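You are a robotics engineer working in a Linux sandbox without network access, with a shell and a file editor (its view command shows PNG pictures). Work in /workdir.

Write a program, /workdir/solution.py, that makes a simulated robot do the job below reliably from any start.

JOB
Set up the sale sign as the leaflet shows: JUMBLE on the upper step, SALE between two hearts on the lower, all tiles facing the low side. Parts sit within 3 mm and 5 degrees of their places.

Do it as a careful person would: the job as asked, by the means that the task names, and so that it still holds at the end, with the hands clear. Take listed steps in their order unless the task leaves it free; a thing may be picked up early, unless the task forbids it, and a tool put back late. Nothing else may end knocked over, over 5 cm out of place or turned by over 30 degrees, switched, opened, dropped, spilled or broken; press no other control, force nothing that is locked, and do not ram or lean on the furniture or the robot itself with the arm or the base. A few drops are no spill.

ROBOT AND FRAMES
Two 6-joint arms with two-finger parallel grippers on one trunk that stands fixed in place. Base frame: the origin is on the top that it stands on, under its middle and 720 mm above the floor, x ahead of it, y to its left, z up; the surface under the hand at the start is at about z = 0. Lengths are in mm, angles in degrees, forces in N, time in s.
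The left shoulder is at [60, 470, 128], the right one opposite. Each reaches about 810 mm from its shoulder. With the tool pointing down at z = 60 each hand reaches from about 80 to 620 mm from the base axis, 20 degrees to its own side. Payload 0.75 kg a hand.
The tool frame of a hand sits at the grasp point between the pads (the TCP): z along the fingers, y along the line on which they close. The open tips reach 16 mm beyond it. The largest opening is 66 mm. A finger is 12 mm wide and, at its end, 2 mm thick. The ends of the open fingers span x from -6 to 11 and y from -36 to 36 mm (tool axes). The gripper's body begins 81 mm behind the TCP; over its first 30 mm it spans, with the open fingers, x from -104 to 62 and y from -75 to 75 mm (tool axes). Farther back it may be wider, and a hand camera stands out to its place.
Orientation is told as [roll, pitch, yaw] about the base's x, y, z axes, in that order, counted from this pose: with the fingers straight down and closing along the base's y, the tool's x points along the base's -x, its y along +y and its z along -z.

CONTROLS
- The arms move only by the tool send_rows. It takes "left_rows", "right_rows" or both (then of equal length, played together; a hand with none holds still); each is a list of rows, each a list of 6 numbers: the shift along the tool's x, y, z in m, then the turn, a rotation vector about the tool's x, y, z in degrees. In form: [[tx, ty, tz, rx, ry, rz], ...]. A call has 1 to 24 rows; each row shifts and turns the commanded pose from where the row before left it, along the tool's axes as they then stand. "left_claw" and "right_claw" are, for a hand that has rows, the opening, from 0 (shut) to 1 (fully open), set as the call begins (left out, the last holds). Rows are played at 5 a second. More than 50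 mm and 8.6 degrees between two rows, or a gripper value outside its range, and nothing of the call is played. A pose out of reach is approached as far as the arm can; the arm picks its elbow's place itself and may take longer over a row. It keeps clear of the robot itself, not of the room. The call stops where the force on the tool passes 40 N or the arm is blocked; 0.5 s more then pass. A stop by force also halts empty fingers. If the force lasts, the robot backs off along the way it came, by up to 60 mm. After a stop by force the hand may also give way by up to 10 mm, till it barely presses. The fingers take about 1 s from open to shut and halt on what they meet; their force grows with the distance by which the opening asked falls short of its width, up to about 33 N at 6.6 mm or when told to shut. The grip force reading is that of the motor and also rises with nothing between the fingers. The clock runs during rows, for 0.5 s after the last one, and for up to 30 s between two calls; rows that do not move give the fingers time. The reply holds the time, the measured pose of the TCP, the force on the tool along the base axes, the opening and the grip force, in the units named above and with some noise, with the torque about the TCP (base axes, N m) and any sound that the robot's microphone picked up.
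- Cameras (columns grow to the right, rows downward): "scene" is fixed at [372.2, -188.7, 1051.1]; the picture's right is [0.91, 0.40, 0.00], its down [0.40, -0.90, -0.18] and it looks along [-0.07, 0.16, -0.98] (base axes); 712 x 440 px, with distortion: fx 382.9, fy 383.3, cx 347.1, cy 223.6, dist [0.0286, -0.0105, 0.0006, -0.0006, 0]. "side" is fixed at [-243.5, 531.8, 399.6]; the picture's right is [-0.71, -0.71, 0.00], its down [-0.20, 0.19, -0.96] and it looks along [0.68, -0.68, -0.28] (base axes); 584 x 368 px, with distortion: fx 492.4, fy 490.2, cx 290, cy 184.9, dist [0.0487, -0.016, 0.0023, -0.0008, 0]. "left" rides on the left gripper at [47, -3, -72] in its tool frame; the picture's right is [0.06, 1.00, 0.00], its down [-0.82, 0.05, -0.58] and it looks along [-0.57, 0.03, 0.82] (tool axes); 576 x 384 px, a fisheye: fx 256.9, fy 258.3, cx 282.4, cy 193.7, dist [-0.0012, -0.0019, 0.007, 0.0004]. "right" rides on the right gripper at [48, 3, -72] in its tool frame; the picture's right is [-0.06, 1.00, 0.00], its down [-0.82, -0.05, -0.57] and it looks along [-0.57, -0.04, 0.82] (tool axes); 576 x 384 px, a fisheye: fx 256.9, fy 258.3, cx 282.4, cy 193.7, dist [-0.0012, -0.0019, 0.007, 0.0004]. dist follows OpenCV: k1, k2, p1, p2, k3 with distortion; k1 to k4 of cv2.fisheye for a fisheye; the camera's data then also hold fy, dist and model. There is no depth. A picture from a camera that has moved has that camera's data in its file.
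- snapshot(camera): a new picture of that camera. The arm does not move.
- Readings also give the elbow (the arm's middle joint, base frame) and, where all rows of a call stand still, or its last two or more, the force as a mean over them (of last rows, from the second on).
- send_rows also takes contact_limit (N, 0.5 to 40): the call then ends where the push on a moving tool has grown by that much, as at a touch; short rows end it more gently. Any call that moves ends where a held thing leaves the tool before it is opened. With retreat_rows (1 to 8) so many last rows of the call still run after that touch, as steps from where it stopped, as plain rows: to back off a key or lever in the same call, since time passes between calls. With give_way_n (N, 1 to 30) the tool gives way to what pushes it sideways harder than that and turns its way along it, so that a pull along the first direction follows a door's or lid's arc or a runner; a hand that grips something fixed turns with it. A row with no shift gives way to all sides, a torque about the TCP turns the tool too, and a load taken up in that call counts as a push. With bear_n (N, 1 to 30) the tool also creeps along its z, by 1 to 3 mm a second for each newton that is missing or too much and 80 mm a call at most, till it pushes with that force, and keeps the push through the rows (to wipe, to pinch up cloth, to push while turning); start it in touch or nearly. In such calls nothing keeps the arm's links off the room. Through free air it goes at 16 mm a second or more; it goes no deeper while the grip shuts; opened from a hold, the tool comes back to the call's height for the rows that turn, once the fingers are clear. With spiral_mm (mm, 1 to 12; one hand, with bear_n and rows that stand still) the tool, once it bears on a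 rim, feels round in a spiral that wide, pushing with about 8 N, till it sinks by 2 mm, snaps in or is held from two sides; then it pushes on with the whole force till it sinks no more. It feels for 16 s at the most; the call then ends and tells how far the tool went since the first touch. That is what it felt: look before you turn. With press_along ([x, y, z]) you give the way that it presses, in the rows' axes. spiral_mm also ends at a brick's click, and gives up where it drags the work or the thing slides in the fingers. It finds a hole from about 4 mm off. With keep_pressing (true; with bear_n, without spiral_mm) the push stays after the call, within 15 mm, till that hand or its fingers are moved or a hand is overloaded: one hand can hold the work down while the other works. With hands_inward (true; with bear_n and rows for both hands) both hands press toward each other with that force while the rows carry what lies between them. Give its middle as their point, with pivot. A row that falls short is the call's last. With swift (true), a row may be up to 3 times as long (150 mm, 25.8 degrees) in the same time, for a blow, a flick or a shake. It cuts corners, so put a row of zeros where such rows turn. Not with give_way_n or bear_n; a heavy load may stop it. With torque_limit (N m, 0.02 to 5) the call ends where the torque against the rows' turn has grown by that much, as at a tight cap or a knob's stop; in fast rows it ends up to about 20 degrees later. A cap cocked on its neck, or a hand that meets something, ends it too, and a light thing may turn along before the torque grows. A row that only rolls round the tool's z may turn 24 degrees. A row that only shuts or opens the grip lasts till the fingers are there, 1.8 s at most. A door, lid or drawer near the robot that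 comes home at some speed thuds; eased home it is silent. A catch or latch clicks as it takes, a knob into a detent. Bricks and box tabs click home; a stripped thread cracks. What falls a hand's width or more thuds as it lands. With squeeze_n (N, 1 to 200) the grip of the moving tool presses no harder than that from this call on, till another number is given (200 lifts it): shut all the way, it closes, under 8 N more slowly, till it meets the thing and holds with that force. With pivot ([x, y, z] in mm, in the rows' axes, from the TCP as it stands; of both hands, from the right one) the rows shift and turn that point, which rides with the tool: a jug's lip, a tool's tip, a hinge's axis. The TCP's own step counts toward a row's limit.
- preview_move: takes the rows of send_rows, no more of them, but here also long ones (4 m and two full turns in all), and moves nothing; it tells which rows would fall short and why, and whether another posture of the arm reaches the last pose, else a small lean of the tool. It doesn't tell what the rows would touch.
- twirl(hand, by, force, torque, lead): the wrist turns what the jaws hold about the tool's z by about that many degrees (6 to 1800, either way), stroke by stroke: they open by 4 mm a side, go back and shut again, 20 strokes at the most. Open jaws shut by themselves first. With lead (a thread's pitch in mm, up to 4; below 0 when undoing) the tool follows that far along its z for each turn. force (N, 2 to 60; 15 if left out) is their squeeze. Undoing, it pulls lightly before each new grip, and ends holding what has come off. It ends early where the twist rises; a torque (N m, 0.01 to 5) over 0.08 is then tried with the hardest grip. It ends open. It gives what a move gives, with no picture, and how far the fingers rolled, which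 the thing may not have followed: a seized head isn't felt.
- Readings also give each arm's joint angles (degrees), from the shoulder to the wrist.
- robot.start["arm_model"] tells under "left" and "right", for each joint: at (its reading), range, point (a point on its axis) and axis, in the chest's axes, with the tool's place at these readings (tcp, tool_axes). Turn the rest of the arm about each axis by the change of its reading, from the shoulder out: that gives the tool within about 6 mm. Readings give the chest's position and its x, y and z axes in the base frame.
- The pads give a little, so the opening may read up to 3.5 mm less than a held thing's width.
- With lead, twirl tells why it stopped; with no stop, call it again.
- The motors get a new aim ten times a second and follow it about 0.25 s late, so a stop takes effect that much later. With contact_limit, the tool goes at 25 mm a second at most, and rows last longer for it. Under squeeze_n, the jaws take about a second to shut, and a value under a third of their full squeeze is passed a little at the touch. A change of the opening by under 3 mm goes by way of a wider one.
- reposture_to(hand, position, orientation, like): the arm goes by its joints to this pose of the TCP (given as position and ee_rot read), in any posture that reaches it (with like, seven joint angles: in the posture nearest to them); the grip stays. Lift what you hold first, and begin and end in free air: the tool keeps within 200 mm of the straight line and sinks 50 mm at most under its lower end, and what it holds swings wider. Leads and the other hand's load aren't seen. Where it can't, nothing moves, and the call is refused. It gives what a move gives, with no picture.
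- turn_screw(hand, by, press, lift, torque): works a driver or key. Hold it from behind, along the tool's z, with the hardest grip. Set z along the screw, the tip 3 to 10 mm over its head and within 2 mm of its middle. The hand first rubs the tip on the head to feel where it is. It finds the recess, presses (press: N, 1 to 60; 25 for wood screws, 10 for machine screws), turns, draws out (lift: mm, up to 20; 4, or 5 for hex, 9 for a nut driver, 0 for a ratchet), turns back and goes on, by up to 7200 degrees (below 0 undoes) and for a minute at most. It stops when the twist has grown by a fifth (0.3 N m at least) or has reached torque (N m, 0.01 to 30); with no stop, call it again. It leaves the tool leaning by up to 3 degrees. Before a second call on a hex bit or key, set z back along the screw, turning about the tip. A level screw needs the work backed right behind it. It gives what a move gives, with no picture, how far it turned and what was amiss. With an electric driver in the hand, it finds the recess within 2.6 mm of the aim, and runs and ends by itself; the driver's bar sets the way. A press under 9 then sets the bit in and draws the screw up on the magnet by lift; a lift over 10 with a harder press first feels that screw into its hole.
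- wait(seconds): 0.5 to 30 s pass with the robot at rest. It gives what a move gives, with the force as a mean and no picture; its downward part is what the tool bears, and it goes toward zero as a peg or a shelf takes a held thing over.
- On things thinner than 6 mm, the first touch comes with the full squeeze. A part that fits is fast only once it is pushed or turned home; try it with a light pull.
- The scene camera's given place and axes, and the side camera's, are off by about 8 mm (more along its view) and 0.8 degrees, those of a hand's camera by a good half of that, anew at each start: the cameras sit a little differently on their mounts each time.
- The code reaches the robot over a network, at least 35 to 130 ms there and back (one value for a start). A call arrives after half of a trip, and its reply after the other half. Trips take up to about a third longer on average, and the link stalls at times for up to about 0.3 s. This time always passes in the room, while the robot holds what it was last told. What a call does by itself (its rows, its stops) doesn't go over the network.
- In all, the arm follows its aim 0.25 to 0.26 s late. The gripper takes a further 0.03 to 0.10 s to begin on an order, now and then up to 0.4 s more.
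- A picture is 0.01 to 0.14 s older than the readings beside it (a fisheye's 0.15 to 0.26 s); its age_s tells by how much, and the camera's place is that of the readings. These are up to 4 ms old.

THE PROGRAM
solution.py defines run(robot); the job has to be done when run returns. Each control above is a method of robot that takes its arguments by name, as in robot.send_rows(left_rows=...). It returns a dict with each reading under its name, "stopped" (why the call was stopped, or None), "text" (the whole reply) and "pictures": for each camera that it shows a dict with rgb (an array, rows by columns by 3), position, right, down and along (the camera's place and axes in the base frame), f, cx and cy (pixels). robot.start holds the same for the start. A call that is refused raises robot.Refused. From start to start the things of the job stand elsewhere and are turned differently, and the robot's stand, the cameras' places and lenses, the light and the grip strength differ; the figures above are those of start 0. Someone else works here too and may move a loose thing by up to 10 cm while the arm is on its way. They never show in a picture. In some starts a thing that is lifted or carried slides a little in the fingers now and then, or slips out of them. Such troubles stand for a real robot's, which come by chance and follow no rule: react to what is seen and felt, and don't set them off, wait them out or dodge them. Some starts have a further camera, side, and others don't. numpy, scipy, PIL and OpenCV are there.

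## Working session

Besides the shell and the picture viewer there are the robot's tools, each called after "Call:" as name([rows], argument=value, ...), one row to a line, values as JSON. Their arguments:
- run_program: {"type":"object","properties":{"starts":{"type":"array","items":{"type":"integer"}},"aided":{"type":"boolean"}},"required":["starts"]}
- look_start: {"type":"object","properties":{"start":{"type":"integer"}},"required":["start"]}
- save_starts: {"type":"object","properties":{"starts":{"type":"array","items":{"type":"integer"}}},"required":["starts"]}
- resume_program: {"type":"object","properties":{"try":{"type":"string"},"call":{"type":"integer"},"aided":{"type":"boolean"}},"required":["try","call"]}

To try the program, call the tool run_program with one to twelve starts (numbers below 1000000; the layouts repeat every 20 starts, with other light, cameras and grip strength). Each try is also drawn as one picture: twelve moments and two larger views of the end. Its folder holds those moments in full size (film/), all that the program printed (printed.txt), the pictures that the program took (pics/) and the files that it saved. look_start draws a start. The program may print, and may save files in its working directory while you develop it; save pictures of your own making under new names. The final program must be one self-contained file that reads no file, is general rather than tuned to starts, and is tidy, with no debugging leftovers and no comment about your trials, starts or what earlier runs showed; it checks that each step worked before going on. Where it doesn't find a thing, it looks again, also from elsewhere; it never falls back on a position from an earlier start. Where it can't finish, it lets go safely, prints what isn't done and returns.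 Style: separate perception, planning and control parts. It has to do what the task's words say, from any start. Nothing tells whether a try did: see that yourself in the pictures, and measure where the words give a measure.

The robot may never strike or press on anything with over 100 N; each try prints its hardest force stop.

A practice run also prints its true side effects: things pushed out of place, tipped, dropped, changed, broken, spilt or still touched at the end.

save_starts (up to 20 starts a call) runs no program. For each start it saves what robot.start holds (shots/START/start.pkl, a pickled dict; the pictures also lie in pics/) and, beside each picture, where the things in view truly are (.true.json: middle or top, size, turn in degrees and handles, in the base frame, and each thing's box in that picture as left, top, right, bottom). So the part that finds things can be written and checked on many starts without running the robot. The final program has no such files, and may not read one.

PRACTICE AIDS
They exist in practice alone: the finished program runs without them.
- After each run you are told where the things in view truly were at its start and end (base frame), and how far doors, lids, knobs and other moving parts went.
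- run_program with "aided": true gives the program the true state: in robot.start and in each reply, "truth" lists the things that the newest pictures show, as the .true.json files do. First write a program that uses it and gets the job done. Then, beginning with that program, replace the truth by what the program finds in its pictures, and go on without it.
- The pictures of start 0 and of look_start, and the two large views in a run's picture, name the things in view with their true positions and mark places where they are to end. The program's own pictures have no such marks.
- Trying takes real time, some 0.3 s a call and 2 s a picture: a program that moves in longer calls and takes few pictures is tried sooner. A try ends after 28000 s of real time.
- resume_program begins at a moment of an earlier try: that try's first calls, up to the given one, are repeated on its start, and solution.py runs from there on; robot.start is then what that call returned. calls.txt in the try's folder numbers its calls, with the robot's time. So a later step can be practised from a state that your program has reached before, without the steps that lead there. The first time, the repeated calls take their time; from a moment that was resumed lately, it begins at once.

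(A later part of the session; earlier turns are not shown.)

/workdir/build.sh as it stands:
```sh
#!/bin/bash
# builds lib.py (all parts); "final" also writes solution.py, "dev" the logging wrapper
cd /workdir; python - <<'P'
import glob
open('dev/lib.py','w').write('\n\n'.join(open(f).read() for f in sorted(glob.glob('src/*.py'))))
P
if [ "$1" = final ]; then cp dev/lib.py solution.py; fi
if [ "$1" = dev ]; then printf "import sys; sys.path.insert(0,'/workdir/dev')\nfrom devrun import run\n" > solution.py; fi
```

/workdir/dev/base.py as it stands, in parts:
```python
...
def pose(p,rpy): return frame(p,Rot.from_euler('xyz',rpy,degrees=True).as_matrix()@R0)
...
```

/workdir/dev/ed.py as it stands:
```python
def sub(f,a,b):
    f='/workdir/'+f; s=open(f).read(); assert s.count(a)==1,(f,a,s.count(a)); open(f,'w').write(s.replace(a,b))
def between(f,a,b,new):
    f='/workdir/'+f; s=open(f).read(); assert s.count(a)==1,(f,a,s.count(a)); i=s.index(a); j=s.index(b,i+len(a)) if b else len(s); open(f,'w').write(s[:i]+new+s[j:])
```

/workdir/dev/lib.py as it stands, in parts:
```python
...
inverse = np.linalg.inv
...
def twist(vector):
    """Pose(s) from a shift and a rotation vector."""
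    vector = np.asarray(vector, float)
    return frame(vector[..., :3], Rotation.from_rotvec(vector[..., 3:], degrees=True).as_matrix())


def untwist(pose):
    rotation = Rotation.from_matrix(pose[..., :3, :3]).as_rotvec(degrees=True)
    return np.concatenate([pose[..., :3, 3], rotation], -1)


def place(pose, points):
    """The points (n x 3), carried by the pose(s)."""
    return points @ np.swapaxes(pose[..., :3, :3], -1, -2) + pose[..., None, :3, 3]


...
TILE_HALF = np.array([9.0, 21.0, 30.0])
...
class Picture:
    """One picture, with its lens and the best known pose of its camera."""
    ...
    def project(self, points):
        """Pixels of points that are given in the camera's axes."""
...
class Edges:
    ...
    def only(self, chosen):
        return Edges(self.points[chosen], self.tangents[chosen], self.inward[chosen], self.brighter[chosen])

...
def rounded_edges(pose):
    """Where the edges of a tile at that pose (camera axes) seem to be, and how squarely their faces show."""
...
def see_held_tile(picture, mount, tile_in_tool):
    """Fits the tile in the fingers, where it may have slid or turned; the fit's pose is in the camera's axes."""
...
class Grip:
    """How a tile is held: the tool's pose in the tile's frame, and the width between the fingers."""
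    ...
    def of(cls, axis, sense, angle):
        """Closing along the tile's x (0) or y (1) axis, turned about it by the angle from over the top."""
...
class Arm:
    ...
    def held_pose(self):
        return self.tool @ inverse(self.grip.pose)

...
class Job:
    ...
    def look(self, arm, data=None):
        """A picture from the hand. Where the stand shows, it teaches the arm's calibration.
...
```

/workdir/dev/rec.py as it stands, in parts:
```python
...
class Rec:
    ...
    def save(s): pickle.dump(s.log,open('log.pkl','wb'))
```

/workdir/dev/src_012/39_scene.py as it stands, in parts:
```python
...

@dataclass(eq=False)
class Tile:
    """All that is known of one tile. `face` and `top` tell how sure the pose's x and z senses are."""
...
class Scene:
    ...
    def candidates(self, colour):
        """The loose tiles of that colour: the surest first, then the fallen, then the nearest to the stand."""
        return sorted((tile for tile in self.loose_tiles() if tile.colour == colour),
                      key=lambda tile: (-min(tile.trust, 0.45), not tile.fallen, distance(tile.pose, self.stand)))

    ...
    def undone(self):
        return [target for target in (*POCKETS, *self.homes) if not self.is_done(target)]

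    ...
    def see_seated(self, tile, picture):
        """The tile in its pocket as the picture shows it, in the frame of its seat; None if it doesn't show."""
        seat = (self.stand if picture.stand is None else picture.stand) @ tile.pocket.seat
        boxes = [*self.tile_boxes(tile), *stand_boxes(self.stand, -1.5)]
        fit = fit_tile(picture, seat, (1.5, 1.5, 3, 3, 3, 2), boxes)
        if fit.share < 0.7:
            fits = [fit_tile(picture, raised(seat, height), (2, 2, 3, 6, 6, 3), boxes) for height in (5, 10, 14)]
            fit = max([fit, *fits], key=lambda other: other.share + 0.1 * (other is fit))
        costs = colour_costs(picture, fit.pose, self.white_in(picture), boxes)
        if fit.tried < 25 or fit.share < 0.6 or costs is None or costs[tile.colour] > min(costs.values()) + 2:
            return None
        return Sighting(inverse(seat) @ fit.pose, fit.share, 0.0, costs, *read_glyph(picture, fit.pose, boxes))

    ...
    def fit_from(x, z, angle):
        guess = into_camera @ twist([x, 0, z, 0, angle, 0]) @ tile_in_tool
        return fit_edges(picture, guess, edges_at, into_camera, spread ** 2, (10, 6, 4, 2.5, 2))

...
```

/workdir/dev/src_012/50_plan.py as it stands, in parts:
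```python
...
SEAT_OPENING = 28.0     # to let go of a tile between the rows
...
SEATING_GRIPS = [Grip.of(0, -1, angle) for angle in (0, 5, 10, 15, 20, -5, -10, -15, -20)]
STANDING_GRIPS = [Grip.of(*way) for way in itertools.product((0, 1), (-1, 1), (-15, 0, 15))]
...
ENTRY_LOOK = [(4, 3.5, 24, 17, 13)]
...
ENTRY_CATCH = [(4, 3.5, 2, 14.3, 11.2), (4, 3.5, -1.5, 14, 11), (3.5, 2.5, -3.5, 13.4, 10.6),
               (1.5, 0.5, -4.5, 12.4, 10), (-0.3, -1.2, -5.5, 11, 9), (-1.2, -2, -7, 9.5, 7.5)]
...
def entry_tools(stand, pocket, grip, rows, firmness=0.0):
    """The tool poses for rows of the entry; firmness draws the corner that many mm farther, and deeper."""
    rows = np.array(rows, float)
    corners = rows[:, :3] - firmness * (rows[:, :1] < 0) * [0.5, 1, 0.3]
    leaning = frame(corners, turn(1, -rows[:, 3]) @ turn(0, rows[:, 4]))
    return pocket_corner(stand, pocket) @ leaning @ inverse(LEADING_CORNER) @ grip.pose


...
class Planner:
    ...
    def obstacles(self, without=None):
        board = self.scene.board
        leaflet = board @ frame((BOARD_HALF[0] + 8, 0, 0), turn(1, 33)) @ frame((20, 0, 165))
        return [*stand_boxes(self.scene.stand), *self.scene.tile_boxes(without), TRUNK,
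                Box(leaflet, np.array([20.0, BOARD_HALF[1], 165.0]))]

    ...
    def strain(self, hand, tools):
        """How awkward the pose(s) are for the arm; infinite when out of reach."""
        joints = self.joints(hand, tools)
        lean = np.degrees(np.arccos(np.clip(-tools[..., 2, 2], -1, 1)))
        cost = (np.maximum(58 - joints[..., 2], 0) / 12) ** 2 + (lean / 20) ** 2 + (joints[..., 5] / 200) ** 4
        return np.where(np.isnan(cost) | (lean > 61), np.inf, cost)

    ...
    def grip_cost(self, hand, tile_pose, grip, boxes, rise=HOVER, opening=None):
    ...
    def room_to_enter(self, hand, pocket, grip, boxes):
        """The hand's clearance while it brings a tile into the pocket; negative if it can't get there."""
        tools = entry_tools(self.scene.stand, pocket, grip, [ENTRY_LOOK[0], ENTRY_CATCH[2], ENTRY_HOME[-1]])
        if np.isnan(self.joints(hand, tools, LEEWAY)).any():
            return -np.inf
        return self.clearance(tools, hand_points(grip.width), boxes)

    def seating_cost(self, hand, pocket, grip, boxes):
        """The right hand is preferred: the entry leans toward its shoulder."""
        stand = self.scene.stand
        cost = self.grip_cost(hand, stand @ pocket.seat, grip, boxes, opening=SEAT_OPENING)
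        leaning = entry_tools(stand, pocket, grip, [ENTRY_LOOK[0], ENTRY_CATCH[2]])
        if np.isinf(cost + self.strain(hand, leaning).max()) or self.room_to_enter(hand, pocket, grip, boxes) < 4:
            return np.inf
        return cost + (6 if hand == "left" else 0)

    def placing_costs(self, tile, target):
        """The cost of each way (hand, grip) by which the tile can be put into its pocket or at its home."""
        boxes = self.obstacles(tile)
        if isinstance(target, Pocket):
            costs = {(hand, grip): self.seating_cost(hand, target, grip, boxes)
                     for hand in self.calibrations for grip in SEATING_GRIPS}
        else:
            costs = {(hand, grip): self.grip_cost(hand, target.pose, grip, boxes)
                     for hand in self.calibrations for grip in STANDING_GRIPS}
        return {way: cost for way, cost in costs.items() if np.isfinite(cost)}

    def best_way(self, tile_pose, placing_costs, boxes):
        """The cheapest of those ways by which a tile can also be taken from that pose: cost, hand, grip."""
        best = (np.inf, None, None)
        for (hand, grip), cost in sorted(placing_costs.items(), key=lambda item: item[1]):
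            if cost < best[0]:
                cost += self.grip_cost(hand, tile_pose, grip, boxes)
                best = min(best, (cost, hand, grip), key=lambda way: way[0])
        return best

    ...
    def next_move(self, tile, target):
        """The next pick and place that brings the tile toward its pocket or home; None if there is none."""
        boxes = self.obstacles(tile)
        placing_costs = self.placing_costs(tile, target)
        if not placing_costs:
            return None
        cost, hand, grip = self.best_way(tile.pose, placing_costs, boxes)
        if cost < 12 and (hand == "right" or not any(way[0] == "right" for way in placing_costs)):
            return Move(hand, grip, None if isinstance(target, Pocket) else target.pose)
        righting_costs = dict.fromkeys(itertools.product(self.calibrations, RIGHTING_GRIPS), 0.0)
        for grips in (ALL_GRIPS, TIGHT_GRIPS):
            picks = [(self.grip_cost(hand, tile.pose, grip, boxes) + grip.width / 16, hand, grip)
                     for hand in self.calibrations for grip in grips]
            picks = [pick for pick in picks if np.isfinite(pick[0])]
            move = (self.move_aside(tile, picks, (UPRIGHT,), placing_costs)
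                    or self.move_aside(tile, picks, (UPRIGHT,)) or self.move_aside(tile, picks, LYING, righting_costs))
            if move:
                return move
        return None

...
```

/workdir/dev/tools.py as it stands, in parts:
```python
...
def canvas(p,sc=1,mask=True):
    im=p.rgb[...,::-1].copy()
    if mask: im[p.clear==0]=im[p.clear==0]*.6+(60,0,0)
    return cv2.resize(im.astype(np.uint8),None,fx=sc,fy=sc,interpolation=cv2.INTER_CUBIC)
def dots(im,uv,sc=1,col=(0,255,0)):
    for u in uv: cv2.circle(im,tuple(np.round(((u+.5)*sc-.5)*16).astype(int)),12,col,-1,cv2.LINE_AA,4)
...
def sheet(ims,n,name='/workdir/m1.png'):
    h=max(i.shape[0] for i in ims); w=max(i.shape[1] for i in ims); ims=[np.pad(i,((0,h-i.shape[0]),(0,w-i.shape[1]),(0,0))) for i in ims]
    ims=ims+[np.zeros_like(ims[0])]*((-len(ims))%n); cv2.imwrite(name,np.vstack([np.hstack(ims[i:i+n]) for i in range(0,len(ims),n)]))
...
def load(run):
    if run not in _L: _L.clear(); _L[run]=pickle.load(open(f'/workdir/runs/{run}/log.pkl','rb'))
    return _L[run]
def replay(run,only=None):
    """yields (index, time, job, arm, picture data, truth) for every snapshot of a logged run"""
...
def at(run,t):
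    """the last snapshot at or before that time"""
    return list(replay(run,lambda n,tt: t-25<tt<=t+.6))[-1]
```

View /workdir/m1.png

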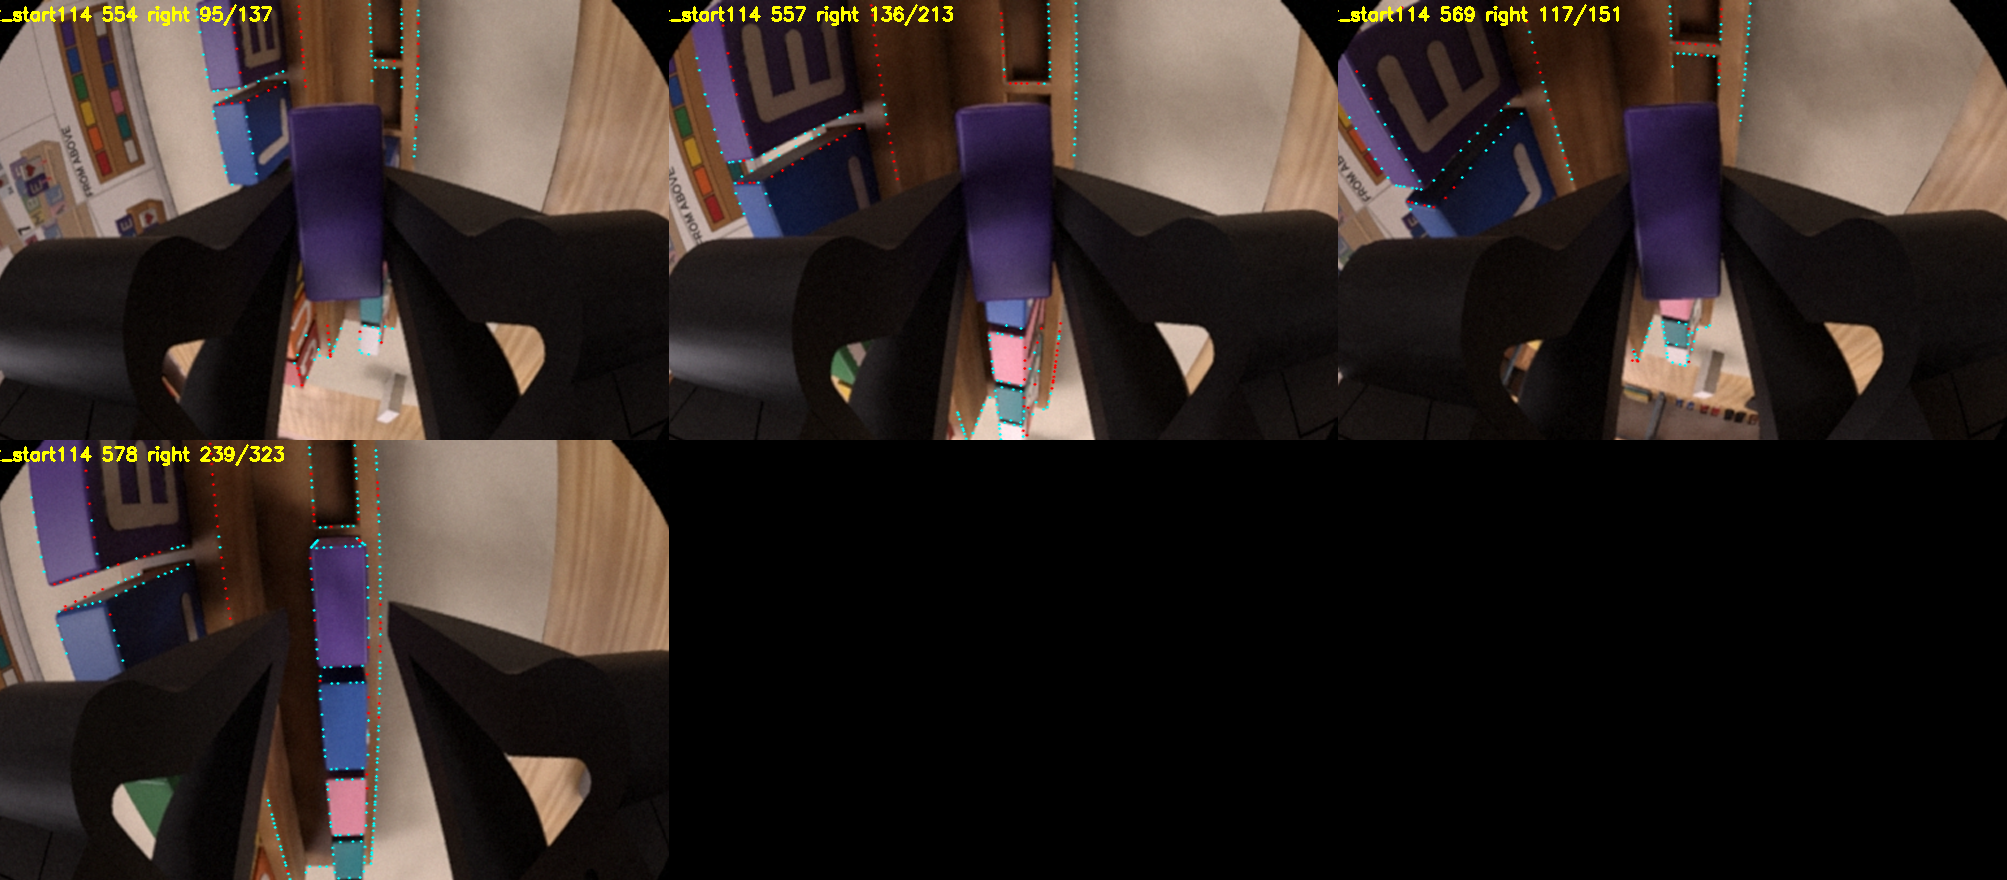

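```bash
cd /workdir/dev && cat > mkheld.py <<'E'
# collects all held-tile pictures
from tools import *
import glob,os
out=[]
for d in sorted(glob.glob('/workdir/runs/01[02]_start*')):
    run=os.path.basename(d)
    for n,t,j,arm,data,tr in replay(run):
        if arm.tile is None: continue
        data=dict(data); data['rgb']=np.asarray(data['rgb'],np.uint8)[:300]
        tru=min((x for x in tr if 'tile' in x['name']),key=lambda x:np.linalg.norm(np.array(x['centre'])-arm.held_pose[:3,3])) if tr else None
        out.append(dict(run=run,t=t,hand=arm.hand,colour=arm.tile.colour,data=data,mount=arm.calibration.mount,grip=arm.grip,tool=arm.tool,opening=arm.opening,truth=tru,tile=j.scene.tiles.index(arm.tile)))
pickle.dump(out,open('held.pkl','wb')); print(len(out),out[5]['truth'])
E
python mkheld.py; ls -la held.pkl; cat > t22.py <<'E'
from tools import *
H=pickle.load(open('held.pkl','rb')); big=[]
for i,h in enumerate(H):
    p=Picture(h['data']); f=see_held_tile(p,h['mount'],inverse(h['grip'].pose)); new=inverse(h['mount']@f.pose); ch=untwist(inverse(h['grip'].pose)@new)[[0,2,4]]
    h['ch']=ch; h['share']=f.share
    if abs(ch[0])>3 or abs(ch[1])>4 or abs(ch[2])>5:
        tr=np.array(h['truth']['centre']); print(i,h['run'],f"{h['t']:.0f}",h['hand'],h['colour'],ch,f'{f.matched}/{f.tried}','err before',((h['tool']@inverse(h['grip'].pose))[:3,3]-tr).round(1),'after',((h['tool']@inverse(new))[:3,3]-tr).round(1))
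print(np.percentile([h['share'] for h in H],[0,1,5,25,50]))
E
python t22.py
```

```text
728 {'name': 'yellow letter tile', 'centre': [388.0, -92.0, 171.0], 'size': [42.0, 18.0, 60.0], 'yaw': -87.0, 'tilt': 20, 'foot_top_z': [137.0, 206.0]}
-rw-r--r-- 1 agent agent 378317602 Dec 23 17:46 held.pkl
1 010_start26 97 right red [2.77 4.28 1.81] 64/71 err before [ 8.7 -3.9 -4.2] after [ 7.2 -3.5  0.8]
16 010_start26 426 right white [ 0.86  5.04 -0.22] 60/71 err before [ 9.1 -0.9 -4.3] after [ 7.6 -2.1  0.5]
25 010_start26 618 right blue [-0.76 -5.34 -1.66] 65/71 err before [ 2.6 -3.7  5.5] after [ 4.1 -3.9  0.3]
26 010_start26 648 right purple [2.01 4.88 0.72] 65/71 err before [ 4.6 -2.4 -4. ] after [ 2.9 -2.8  1.1]
115 010_start32 526 right blue [ 0.97 -4.35 -1.96] 63/71 err before [ 0.6 -3.   4.2] after [ 1.8 -1.9  0.3]
122 010_start33 65 left red [-0.68  5.38  1.05] 31/36 err before [ 1.1  2.2 -4.2] after [1.8 2.9 1.1]
168 010_start35 421 left white [-1.05 -4.3  -1.71] 58/71 err before [ 3.3 -2.8  3.3] after [ 3.3 -1.  -0.9]
171 010_start35 516 left teal [-1.18  4.66  0.76] 59/71 err before [ 4.5 -0.7 -3.9] after [ 3.5 -0.7  0.7]
198 010_start36 382 left white [ 0.79 -4.13 -0.26] 58/71 err before [ 3.2 -0.   3.3] after [ 3.6 -0.7 -0.8]
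201 010_start36 454 left teal [-1.5  -4.13 -2.64] 74/75 err before [ 4.7 -1.4  5.2] after [ 3.4 -0.6  0.7]
203 010_start36 492 right teal [0.12 6.43 1.25] 61/71 err before [ 5.6  0.2 -5.1] after [ 3.4 -1.5  0.8]
226 010_start39 309 left purple [0.69 4.06 0.45] 58/71 err before [14.   2.6 -4.4] after [14.   1.8 -0.4]
233 010_start39 473 right teal [0.37 4.26 0.26] 64/71 err before [13.7 -5.4 -4. ] after [12.4 -5.8  0.1]
245 010_start40 68 left red [-0.69  5.09  0.43] 60/71 err before [ 4.8  2.1 -6.4] after [ 4.8  3.3 -1.4]
257 010_start40 312 left purple [ 0.74 -5.58 -0.41] 73/75 err before [5.1 2.8 4. ] after [ 5.5  2.4 -1.6]
296 010_start41 549 right pink [ 1.4  -5.52 -2.71] 60/71 err before [ 1.4 -4.3  4.8] after [ 2.7 -2.7 -0.3]
298 010_start41 585 right blue [ 1.45 -5.01 -2.11] 62/71 err before [ 3.1 -5.5  4.2] after [ 4.3 -3.7 -0.3]
302 010_start41 661 left white [ 1.42 -4.55 -0.98] 57/71 err before [-1.3 -6.   3.8] after [-0.7 -6.9 -0.7]
303 010_start41 696 right white [0.24 4.75 0.85] 65/71 err before [ 8.9 -3.2 -4.7] after [ 7.5 -3.9 -0.3]
312 010_start42 212 left green [ 0.41 -7.19 -0.62] 67/71 err before [ 0.1 -2.2  6.8] after [ 0.3 -2.4 -0.4]
356 010_start43 516 right pink [-0.48 -7.67  0.13] 66/71 err before [-0.6  0.6  7.5] after [1.7 1.9 0.3]
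360 010_start43 587 right purple [1.38 4.05 0.4 ] 65/71 err before [ 3.9  1.8 -3.2] after [2.6 1.2 0.9]
363 010_start43 652 right white [ 3.53  4.3  -0.36] 65/71 err before [ 4.  -1.3 -4.5] after [2.5 1.  0.2]
466 012_start103 264 right blue [-0.68 -4.07 -0.57] 68/71 err before [1.6 3.4 5.3] after [2.8 3.5 1.3]
540 012_start105 598 right purple [1.34 4.06 0.26] 59/71 err before [-1.3  2.7 -3.5] after [-2.5  2.1  0.6]
545 012_start108 64 left red [-0.32 -0.82 -5.34] 32/36 err before [ 6.7 -0.2  0.6] after [ 5.5 -1.9  0.9]
632 012_start114 569 right purple [-4.02  2.67 12.  ] 35/54 err before [ 4.7 -0.  -2.2] after [ 4.2 -0.3 -0.8]
698 012_start119 96 right red [-1.02  4.28  0.75] 59/71 err before [18.5 -8.4 -1.7] after [ 17.3 -11.2   1.3]
[0.65 0.75 0.8  0.86 0.9 ]
```

```bash
cd /workdir/dev && cat > t23.py <<'E'
from tools import *
import lib
n,t,j,arm,d,tr=at('012_start114',557); p=j.look(arm,d); fits=[]
fe=lib.fit_edges
def rec(*a,**k): f=fe(*a,**k); fits.append(f); return f
lib.fit_edges=rec
f=see_held_tile(p,arm.calibration.mount,inverse(arm.grip.pose))
ch=lambda f: untwist(inverse(arm.grip.pose)@inverse(arm.calibration.mount@f.pose))[[0,2,4]]
for g in [fits[0]]+sorted(fits[1:],key=lambda g:-(g.matched-.4*g.tried))[:14]: print(ch(g),g.matched,g.tried,f'{g.matched-.4*g.tried:.1f}')
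ims=[]
for g in (fits[0],f):
    im=np.clip(canvas(p,4,False)*1.8,0,255).astype(np.uint8); uv=p.project(place(g.pose,g.edges.points)); dots(im,uv[g.hits],4,(255,255,0)); dots(im,uv[~g.hits],4,(0,0,255))
    for u,h in zip(uv,g.hits): cv2.circle(im,tuple((u*4+1.5).astype(int)),3,(255,255,0) if h else (0,0,255),-1)
    ims.append(im[150:1000,900:1450])
sheet(ims,2)
E
python t23.py
```

```text
[-0.43  0.45  0.15] 27 36 12.6
[  5.21  -1.89 -18.91] 45 71 16.6
[-0.3   0.38  1.25] 27 36 12.6
[-0.37  0.38  0.33] 27 36 12.6
[-0.33  0.41  1.14] 27 36 12.6
[-0.43  0.45  0.15] 27 36 12.6
[-0.64  0.61 -1.3 ] 27 36 12.6
[-0.3   0.37  1.23] 27 36 12.6
[-0.39  0.41  0.29] 27 36 12.6
[-0.58  0.54 -1.08] 27 36 12.6
[-0.68  0.64 -1.44] 27 36 12.6
[-0.28  0.37  1.32] 26 36 11.6
[-1.26 -2.1  -6.3 ] 26 36 11.6
[  3.26  -1.33 -16.7 ] 40 71 11.6
[-0.94 -2.11 -4.07] 25 36 10.6
```

View /workdir/m1.png

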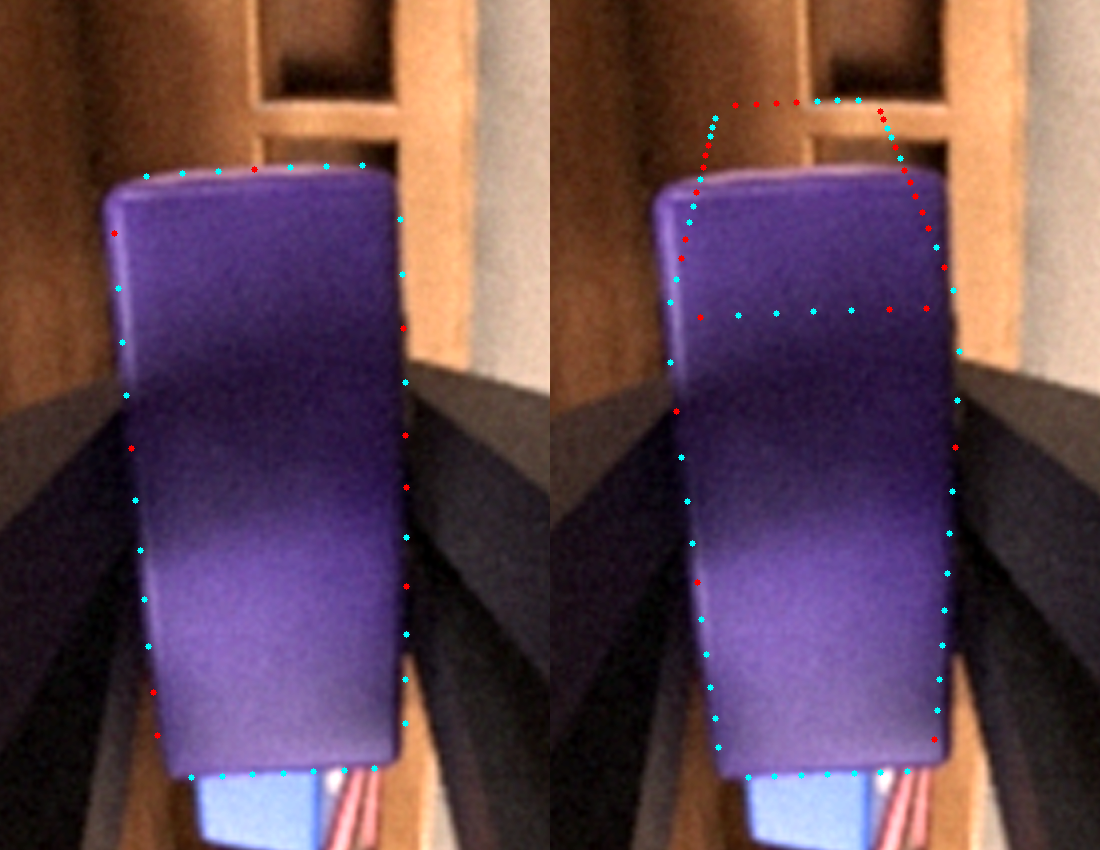

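```bash
cd /workdir/dev && cat > t24.py <<'E'
from tools import *
import lib
H=pickle.load(open('held.pkl','rb')); rng=np.random.default_rng(0); R=[]
fe=lib.fit_edges; fits=[]
def rec(*a,**k): f=fe(*a,**k); fits.append(f); return f
lib.fit_edges=rec
def allfits(p,mount,T):
    into=inverse(mount); spread=np.diag([4,.6,4,.6,5,.6])
    def edges_at(pose): e,f=rounded_edges(pose); return e.only(f.max(1)>.06)
    return [fe(p,into@twist([x,0,z,0,a,0])@T,edges_at,into,spread**2,(10,6,4,2.5,2)) for x,z,a in [(0,0,0),*itertools.product((-4,0,4),(-6,0,6,12),(-16,-8,0,8,16))]]
for i in range(int(sys.argv[1]),len(H),6):
    h=H[i]; p=Picture(h['data']); ref=h['mount']@see_held_tile(p,h['mount'],inverse(h['grip'].pose)).pose
    for kind,s in enumerate(([0,0,0],[rng.uniform(-4,4),rng.uniform(-8,8),rng.uniform(-5,5)],[rng.uniform(-6,6),rng.uniform(-8,14),rng.uniform(-20,20)])):
        T=inverse(twist([s[0],0,s[1],0,s[2],0]))@ref; F=allfits(p,h['mount'],T)
        R.append([[kind,i,f.matched,f.tried,*untwist(h['mount']@f.pose@inverse(ref))[[0,2,4]],*untwist(h['mount']@f.pose@inverse(T))[[0,2,4]]] for f in F])
np.save(f'heldfits{sys.argv[1]}.npy',np.array(R))
E
time (python t24.py 0 & python t24.py 3; wait); cat > t25.py <<'E'
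import numpy as np; np.set_printoptions(linewidth=200,suppress=True,precision=2)
R=np.vstack([np.load(f'heldfits{k}.npy') for k in (0,3)]); m,t=R[...,2],R[...,3]; sh=m/np.maximum(t,1); first=np.arange(R.shape[1])==0
bad=(abs(R[...,4])>1.5)|(abs(R[...,5])>2)|(abs(R[...,6])>3.5); dev=(R[...,7]/4)**2+(R[...,8]/6)**2+(R[...,9]/8)**2
for gate in (.8,.85,1.1):
  for name,sc in (('old',m-.4*t+3*first),('.55',m-.55*t+3*first),('.65',m-.65*t+2*first),('share',sh+.05*first),('share-dev',sh-.01*dev),('.6-dev',m-.6*t-.5*dev),('.6-dev1',m-.6*t-1*dev)):
    k=np.where(sh[:,0]>=gate,0,sc.argmax(1)); b=bad[np.arange(len(k)),k]
    print(gate,name,[int(b[R[:,0,0]==kind].sum()) for kind in range(3)],'of',len(k)//3)
print('none good',[(bad.all(1)&(R[:,0,0]==kind)).sum() for kind in range(3)])
E
python t25.py
```

```text
0.8 old [0, 4, 4] of 243
0.8 .55 [0, 4, 4] of 243
0.8 .65 [1, 4, 4] of 243
0.8 share [0, 4, 4] of 243
0.8 share-dev [1, 4, 3] of 243
0.8 .6-dev [1, 4, 3] of 243
0.8 .6-dev1 [1, 4, 3] of 243
0.85 old [0, 2, 3] of 243
0.85 .55 [0, 2, 3] of 243
0.85 .65 [1, 2, 3] of 243
0.85 share [0, 2, 3] of 243
0.85 share-dev [1, 2, 2] of 243
0.85 .6-dev [1, 2, 2] of 243
0.85 .6-dev1 [1, 2, 2] of 243
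1.1 old [1, 3, 3] of 243
1.1 .55 [1, 3, 3] of 243
1.1 .65 [3, 3, 4] of 243
1.1 share [1, 3, 3] of 243
1.1 share-dev [4, 5, 3] of 243
1.1 .6-dev [4, 5, 3] of 243
1.1 .6-dev1 [4, 5, 3] of 243
none good [np.int64(0), np.int64(0), np.int64(1)]
real	1m32.617s
user	3m2.107s
sys	0m0.758s
```

```bash
cd /workdir && PYTHONPATH=dev python - <<'E'
from ed import *
between('src/39_scene.py','''    if fit.share < 0.8:
        others = [fit_from''','    return fit\n','''    if fit.share < 0.85:
        others = [fit_from(*start) for start in itertools.product((-4, 0, 4), (-6, 0, 6, 12), (-16, -8, 0, 8, 16))]
        fit = max([fit, *others], key=lambda other: other.share + 0.05 * (other is fit))
''')
E
./build.sh final; python dev/unused.py; cd dev; python t22.py | tail -12; cd ..; tail -22 src/39_scene.py
```

```text
303 010_start41 696 right white [0.24 4.75 0.85] 65/71 err before [ 8.9 -3.2 -4.7] after [ 7.5 -3.9 -0.3]
312 010_start42 212 left green [ 0.41 -7.19 -0.62] 67/71 err before [ 0.1 -2.2  6.8] after [ 0.3 -2.4 -0.4]
356 010_start43 516 right pink [-0.48 -7.67  0.13] 66/71 err before [-0.6  0.6  7.5] after [1.7 1.9 0.3]
360 010_start43 587 right purple [1.38 4.05 0.4 ] 65/71 err before [ 3.9  1.8 -3.2] after [2.6 1.2 0.9]
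363 010_start43 652 right white [ 3.52  4.33 -0.35] 65/71 err before [ 4.  -1.3 -4.5] after [2.5 1.  0.2]
466 012_start103 264 right blue [-0.68 -4.07 -0.57] 68/71 err before [1.6 3.4 5.3] after [2.8 3.5 1.3]
540 012_start105 598 right purple [1.34 4.06 0.26] 59/71 err before [-1.3  2.7 -3.5] after [-2.5  2.1  0.6]
545 012_start108 64 left red [-0.32 -0.82 -5.34] 32/36 err before [ 6.7 -0.2  0.6] after [ 5.5 -1.9  0.9]
630 012_start114 554 right purple [ 0.87 -1.02  9.92] 29/36 err before [ 3.3 -0.3  0.3] after [ 3.7  4.2 -0.4]
632 012_start114 569 right purple [-4.71  3.93 18.48] 26/36 err before [ 4.7 -0.  -2.2] after [3.9 0.7 0.3]
698 012_start119 96 right red [-1.02  4.28  0.75] 59/71 err before [18.5 -8.4 -1.7] after [ 17.3 -11.2   1.3]
[0.65 0.76 0.82 0.87 0.9 ]
    shift, lean = np.linalg.norm(untwist(sighting.pose).reshape(2, 3), axis=1)
    return shift < 3 and lean < 5 and min(sighting.face, sighting.top) > -SURE


def see_held_tile(picture, mount, tile_in_tool):
    """Fits the tile in the fingers, where it may have slid or turned; the fit's pose is in the camera's axes."""
    into_camera = inverse(mount)
    spread = np.diag([4, 0.6, 4, 0.6, 5, 0.6])

    def edges_at(pose):
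        edges, facing = rounded_edges(pose)
        return edges.only(facing.max(1) > 0.06)

    def fit_from(x, z, angle):
        guess = into_camera @ twist([x, 0, z, 0, angle, 0]) @ tile_in_tool
        return fit_edges(picture, guess, edges_at, into_camera, spread ** 2, (10, 6, 4, 2.5, 2))

    fit = fit_from(0, 0, 0)
    if fit.share < 0.85:
        others = [fit_from(*start) for start in itertools.product((-4, 0, 4), (-6, 0, 6, 12), (-16, -8, 0, 8, 16))]
        fit = max([fit, *others], key=lambda other: other.share + 0.05 * (other is fit))
    return fit
```

```bash
cd /workdir/dev && cat > t26.py <<'E'
from tools import *
H=pickle.load(open('held.pkl','rb')); R=[]
for i,h in enumerate(H):
    p=Picture(h['data']); f=see_held_tile(p,h['mount'],inverse(h['grip'].pose)); tilt=lambda T: np.degrees(np.arccos(T[2,2]))
    T=h['tool']@h['mount']@f.pose; B=h['tool']@inverse(h['grip'].pose); tt=h['truth'].get('tilt',0)
    ang=untwist(inverse(Grip.of(0,-1,0).pose)@h['grip'].pose)[4]
    if tt>12: R.append([i,f.tried,tilt(T)-tt,tilt(B)-tt,ang,np.sqrt(f.covariance[4,4]),h['hand']=='left'])
R=np.array(R)
for lo,hi in ((0,40),(40,65),(65,100)):
    k=(R[:,1]>lo)&(R[:,1]<=hi); print(lo,k.sum(),'after',np.percentile(R[k,2],[0,5,50,95,100]),'before',np.percentile(R[k,3],[0,5,50,95,100]),'grip angle',np.percentile(R[k,4],[0,50,100]),'sd',np.median(R[k,5]))
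print(R[np.argsort(-abs(R[:,2]))[:8]])
E
python t26.py
```

```text
0 3 after [1.85 1.92 2.55 6.99 7.48] before [-12.01 -10.75   0.54   2.29   2.48] grip angle [-5.92  9.8  12.99] sd 1.5330564205803334Traceback (most recent call last):
  File "/workdir/dev/t26.py", line 10, in <module>
    k=(R[:,1]>lo)&(R[:,1]<=hi); print(lo,k.sum(),'after',np.percentile(R[k,2],[0,5,50,95,100]),'before',np.percentile(R[k,3],[0,5,50,95,100]),'grip angle',np.percentile(R[k,4],[0,50,100]),'sd',np.median(R[k,5]))
                                                         ~~~~~~~~~~~~~^^^^^^^^^^^^^^^^^^^^^^^^
    return _quantile_unchecked(
        a, q, axis, out, overwrite_input, method, keepdims, weights)
    return _ureduce(a,
                    func=_quantile_ureduce_func,
    ...<5 lines>...
                    overwrite_input=overwrite_input,
                    method=method)
    r = func(a, **kwargs)
    result = _quantile(arr,
                       quantiles=q,
    ...<2 lines>...
                       out=out,
                       weights=wgt)
    slices_having_nans = np.isnan(arr[-1, ...])
                                  ~~~^^^^^^^^^
IndexError: index -1 is out of bounds for axis 0 with size 0
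```

```bash
cd /workdir/dev && sed -i 's/((0,40),(40,65),(65,100))/((0,40),(40,100))/' t26.py && python t26.py; python - <<'E'
from tools import *
import collections
H=pickle.load(open('held.pkl','rb')); C=collections.Counter()
for h in H:
    pose=inverse(h['mount'])@inverse(h['grip'].pose); e,f=rounded_edges(pose); C[h['hand'],h['grip'].width,int((f.max(1)>.06).sum())]+=1
print(C)
E
```

```text
0 3 after [1.85 1.92 2.55 6.99 7.48] before [-12.01 -10.75   0.54   2.29   2.48] grip angle [-5.92  9.8  12.99] sd 1.5330564205803334
40 576 after [-1.04 -0.64  0.04  0.6   1.61] before [-1.28 -0.75  0.11  0.82  2.29] grip angle [-20.62  -0.24   4.54] sd 0.17521626031870122
[[630.    36.     7.48   0.54   9.8    2.46   0.  ]
 [631.    36.     2.55   2.48  12.99   1.5    0.  ]
 [632.    36.     1.85 -12.01  -5.92   1.53   0.  ]
 [133.    71.     1.61   0.87   0.54   0.25   0.  ]
 [375.    71.     1.1    1.31  -0.06   0.18   0.  ]
 [136.    71.     1.06   0.19   1.14   0.24   0.  ]
 [298.    71.    -1.04   0.17  -0.13   0.19   0.  ]
 [280.    71.     1.02   0.16  -0.26   0.24   0.  ]]
Counter({('right', np.float64(18.0), 71): 579, ('left', np.float64(18.0), 71): 127, ('left', np.float64(42.0), 75): 15, ('left', np.float64(18.0), 36): 4, ('right', np.float64(18.0), 36): 2, ('left', np.float64(42.0), 36): 1})
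```

```bash
cd /workdir/dev && sed -i "s/for name,sc in (.*/for name,sc in ((b,sh+b*first) for b in (.05,.08,.1,.12,.15)):/; s/for gate in (.8,.85,1.1)/for gate in (.85,.9)/" t25.py && python t25.py; cd /workdir;  PYTHONPATH=dev python - <<'E'
from ed import *
sub('src/39_scene.py','other.share + 0.05 * (other is fit))\n    return fit','other.share + 0.1 * (other is fit))\n    return fit')
between('src/50_plan.py','    def seating_cost','    def best_way','''    def seating_cost(self, hand, pocket, grip, boxes):
        """Grips that hide the tile's narrow side from the camera cost more: that side tells how it leans."""
        stand = self.scene.stand
        cost = self.grip_cost(hand, stand @ pocket.seat, grip, boxes, opening=SEAT_OPENING)
        leaning = entry_tools(stand, pocket, grip, [ENTRY_LOOK[0], ENTRY_CATCH[2]])
        if np.isinf(cost + self.strain(hand, leaning).max()) or self.room_to_enter(hand, pocket, grip, boxes) < 4:
            return np.inf
        eye = (grip.pose @ self.calibrations[hand].mount)[:3, 3]
        return cost + 10 * (abs(eye[1]) < TILE_HALF[1] + 8)

    def placing_costs(self, tile, target):
        """The cost of each way (hand, grip) by which the tile can be put into its pocket or at its home."""
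        boxes = self.obstacles(tile)
        if not isinstance(target, Pocket):
            return finite({(hand, grip): self.grip_cost(hand, target.pose, grip, boxes)
                           for hand in self.calibrations for grip in STANDING_GRIPS})
        right, left = ({(hand, grip): self.seating_cost(hand, target, grip, boxes) for grip in SEATING_GRIPS}
                       for hand in ("right", "left"))
        return finite(right) or finite(left)    # the entry leans toward the right shoulder

''')
sub('src/50_plan.py','''        if cost < 12 and (hand == "right" or not any(way[0] == "right" for way in placing_costs)):''','''        if cost < min(placing_costs.values()) + 10:''')
sub('src/50_plan.py','''@dataclass
class Move:''','''def finite(costs):
    return {way: cost for way, cost in costs.items() if np.isfinite(cost)}


@dataclass
class Move:''')
E
./build.sh; cd dev; python - <<'E'
from tools import *
n,t,j,arm,d,tr=at('012_start114',540)
for a in (-20,-10,0,5,10,15,20):
    g=Grip.of(0,-1,a); print(a,(g.pose@arm.calibration.mount)[:3,3])
k=j.scene.undone()[0]; tile=j.scene.candidates(k.colour)[0]; m=j.planner.next_move(tile,k); print(k,m.hand,m.goal)
print([(round(untwist(inverse(SEATING_GRIPS[0].pose)@w[1].pose)[4]),round(c,1)) for w,c in j.planner.placing_costs(tile,k).items()])
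E
python t12.py 010_start27 300 | cut -c1-150 | head -8
```

```text
0.85 0.05 [0, 2, 3] of 243
0.85 0.08 [0, 2, 3] of 243
0.85 0.1 [1, 4, 2] of 243
0.85 0.12 [1, 4, 2] of 243
0.85 0.15 [2, 8, 5] of 243
0.9 0.05 [1, 3, 3] of 243
0.9 0.08 [0, 2, 3] of 243
0.9 0.1 [1, 4, 2] of 243
0.9 0.12 [1, 4, 2] of 243
0.9 0.15 [2, 8, 5] of 243
none good [np.int64(0), np.int64(0), np.int64(1)]
-20 [ 0.71 -6.63 95.28]
-10 [  0.71 -22.56  92.01]
0 [  0.71 -37.8   86.48]
5 [  0.71 -45.02  82.93]
10 [  0.71 -51.9   78.88]
15 [  0.71 -58.38  74.36]
20 [  0.71 -64.42  69.42]
E in pocket 5 of the lower step left [[ -0.02   1.     0.   211.48]
 [ -1.    -0.02   0.    42.08]
 [  0.     0.     1.    42.  ]
 [  0.     0.     0.     1.  ]]
[(0, np.float64(2.0)), (-5, np.float64(2.4)), (-10, np.float64(2.8)), (-15, np.float64(3.1)), (5, np.float64(2.5)), (10, np.float64(12.8))]
E in pocket 6 of the upper step [447.56  94.61  42.88] [ 368.24 -121.24    0.  ]
up [496.92 -95.61] 162 0.0s r seat
up [477.94 -64.95] -128 0.3s r w42 lean 8->8 up[0. 0. 1.] | r seat
up [484.03 114.95] -68 0.2s l w18 lean 8->8 up[0. 0. 1.] | r seat
head [267.19 212.33] -28 1.5s l w18 lean 45->45 up[ 0. -1.  0.] | r w18 lean 45->45 up[0. 0. 1.] | r seat
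head [ 253.   -207.43] -33 1.6s r w18 lean 30->60 up[ 0. -1.  0.] | r w18 lean 30->60 up[0. 0. 1.] | r seat
head [504.01 114.27] 18 1.2s l w18 lean 45->45 up[ 0. -1.  0.] | r w18 lean 45->45 up[0. 0. 1.] | r seat
side [ 386.83 -392.06] 91 0.7s r w18 lean 0->0 up[0. 1. 0.] | r w18 lean 45->45 up[0. 0. 1.] | r seat
```

```bash
cd /workdir && sed -i 's/other.share + 0.1 \* (other is fit))\n    return fit/X/' src/39_scene.py && PYTHONPATH=dev python -c "
from ed import *
sub('src/39_scene.py','other.share + 0.1 * (other is fit))\n    return fit','other.share + 0.08 * (other is fit))\n    return fit')" && ./build.sh final && python dev/unused.py; rm dev/heldfits*.npy; cp -r src dev/src_013
```

```text
(no output)
```

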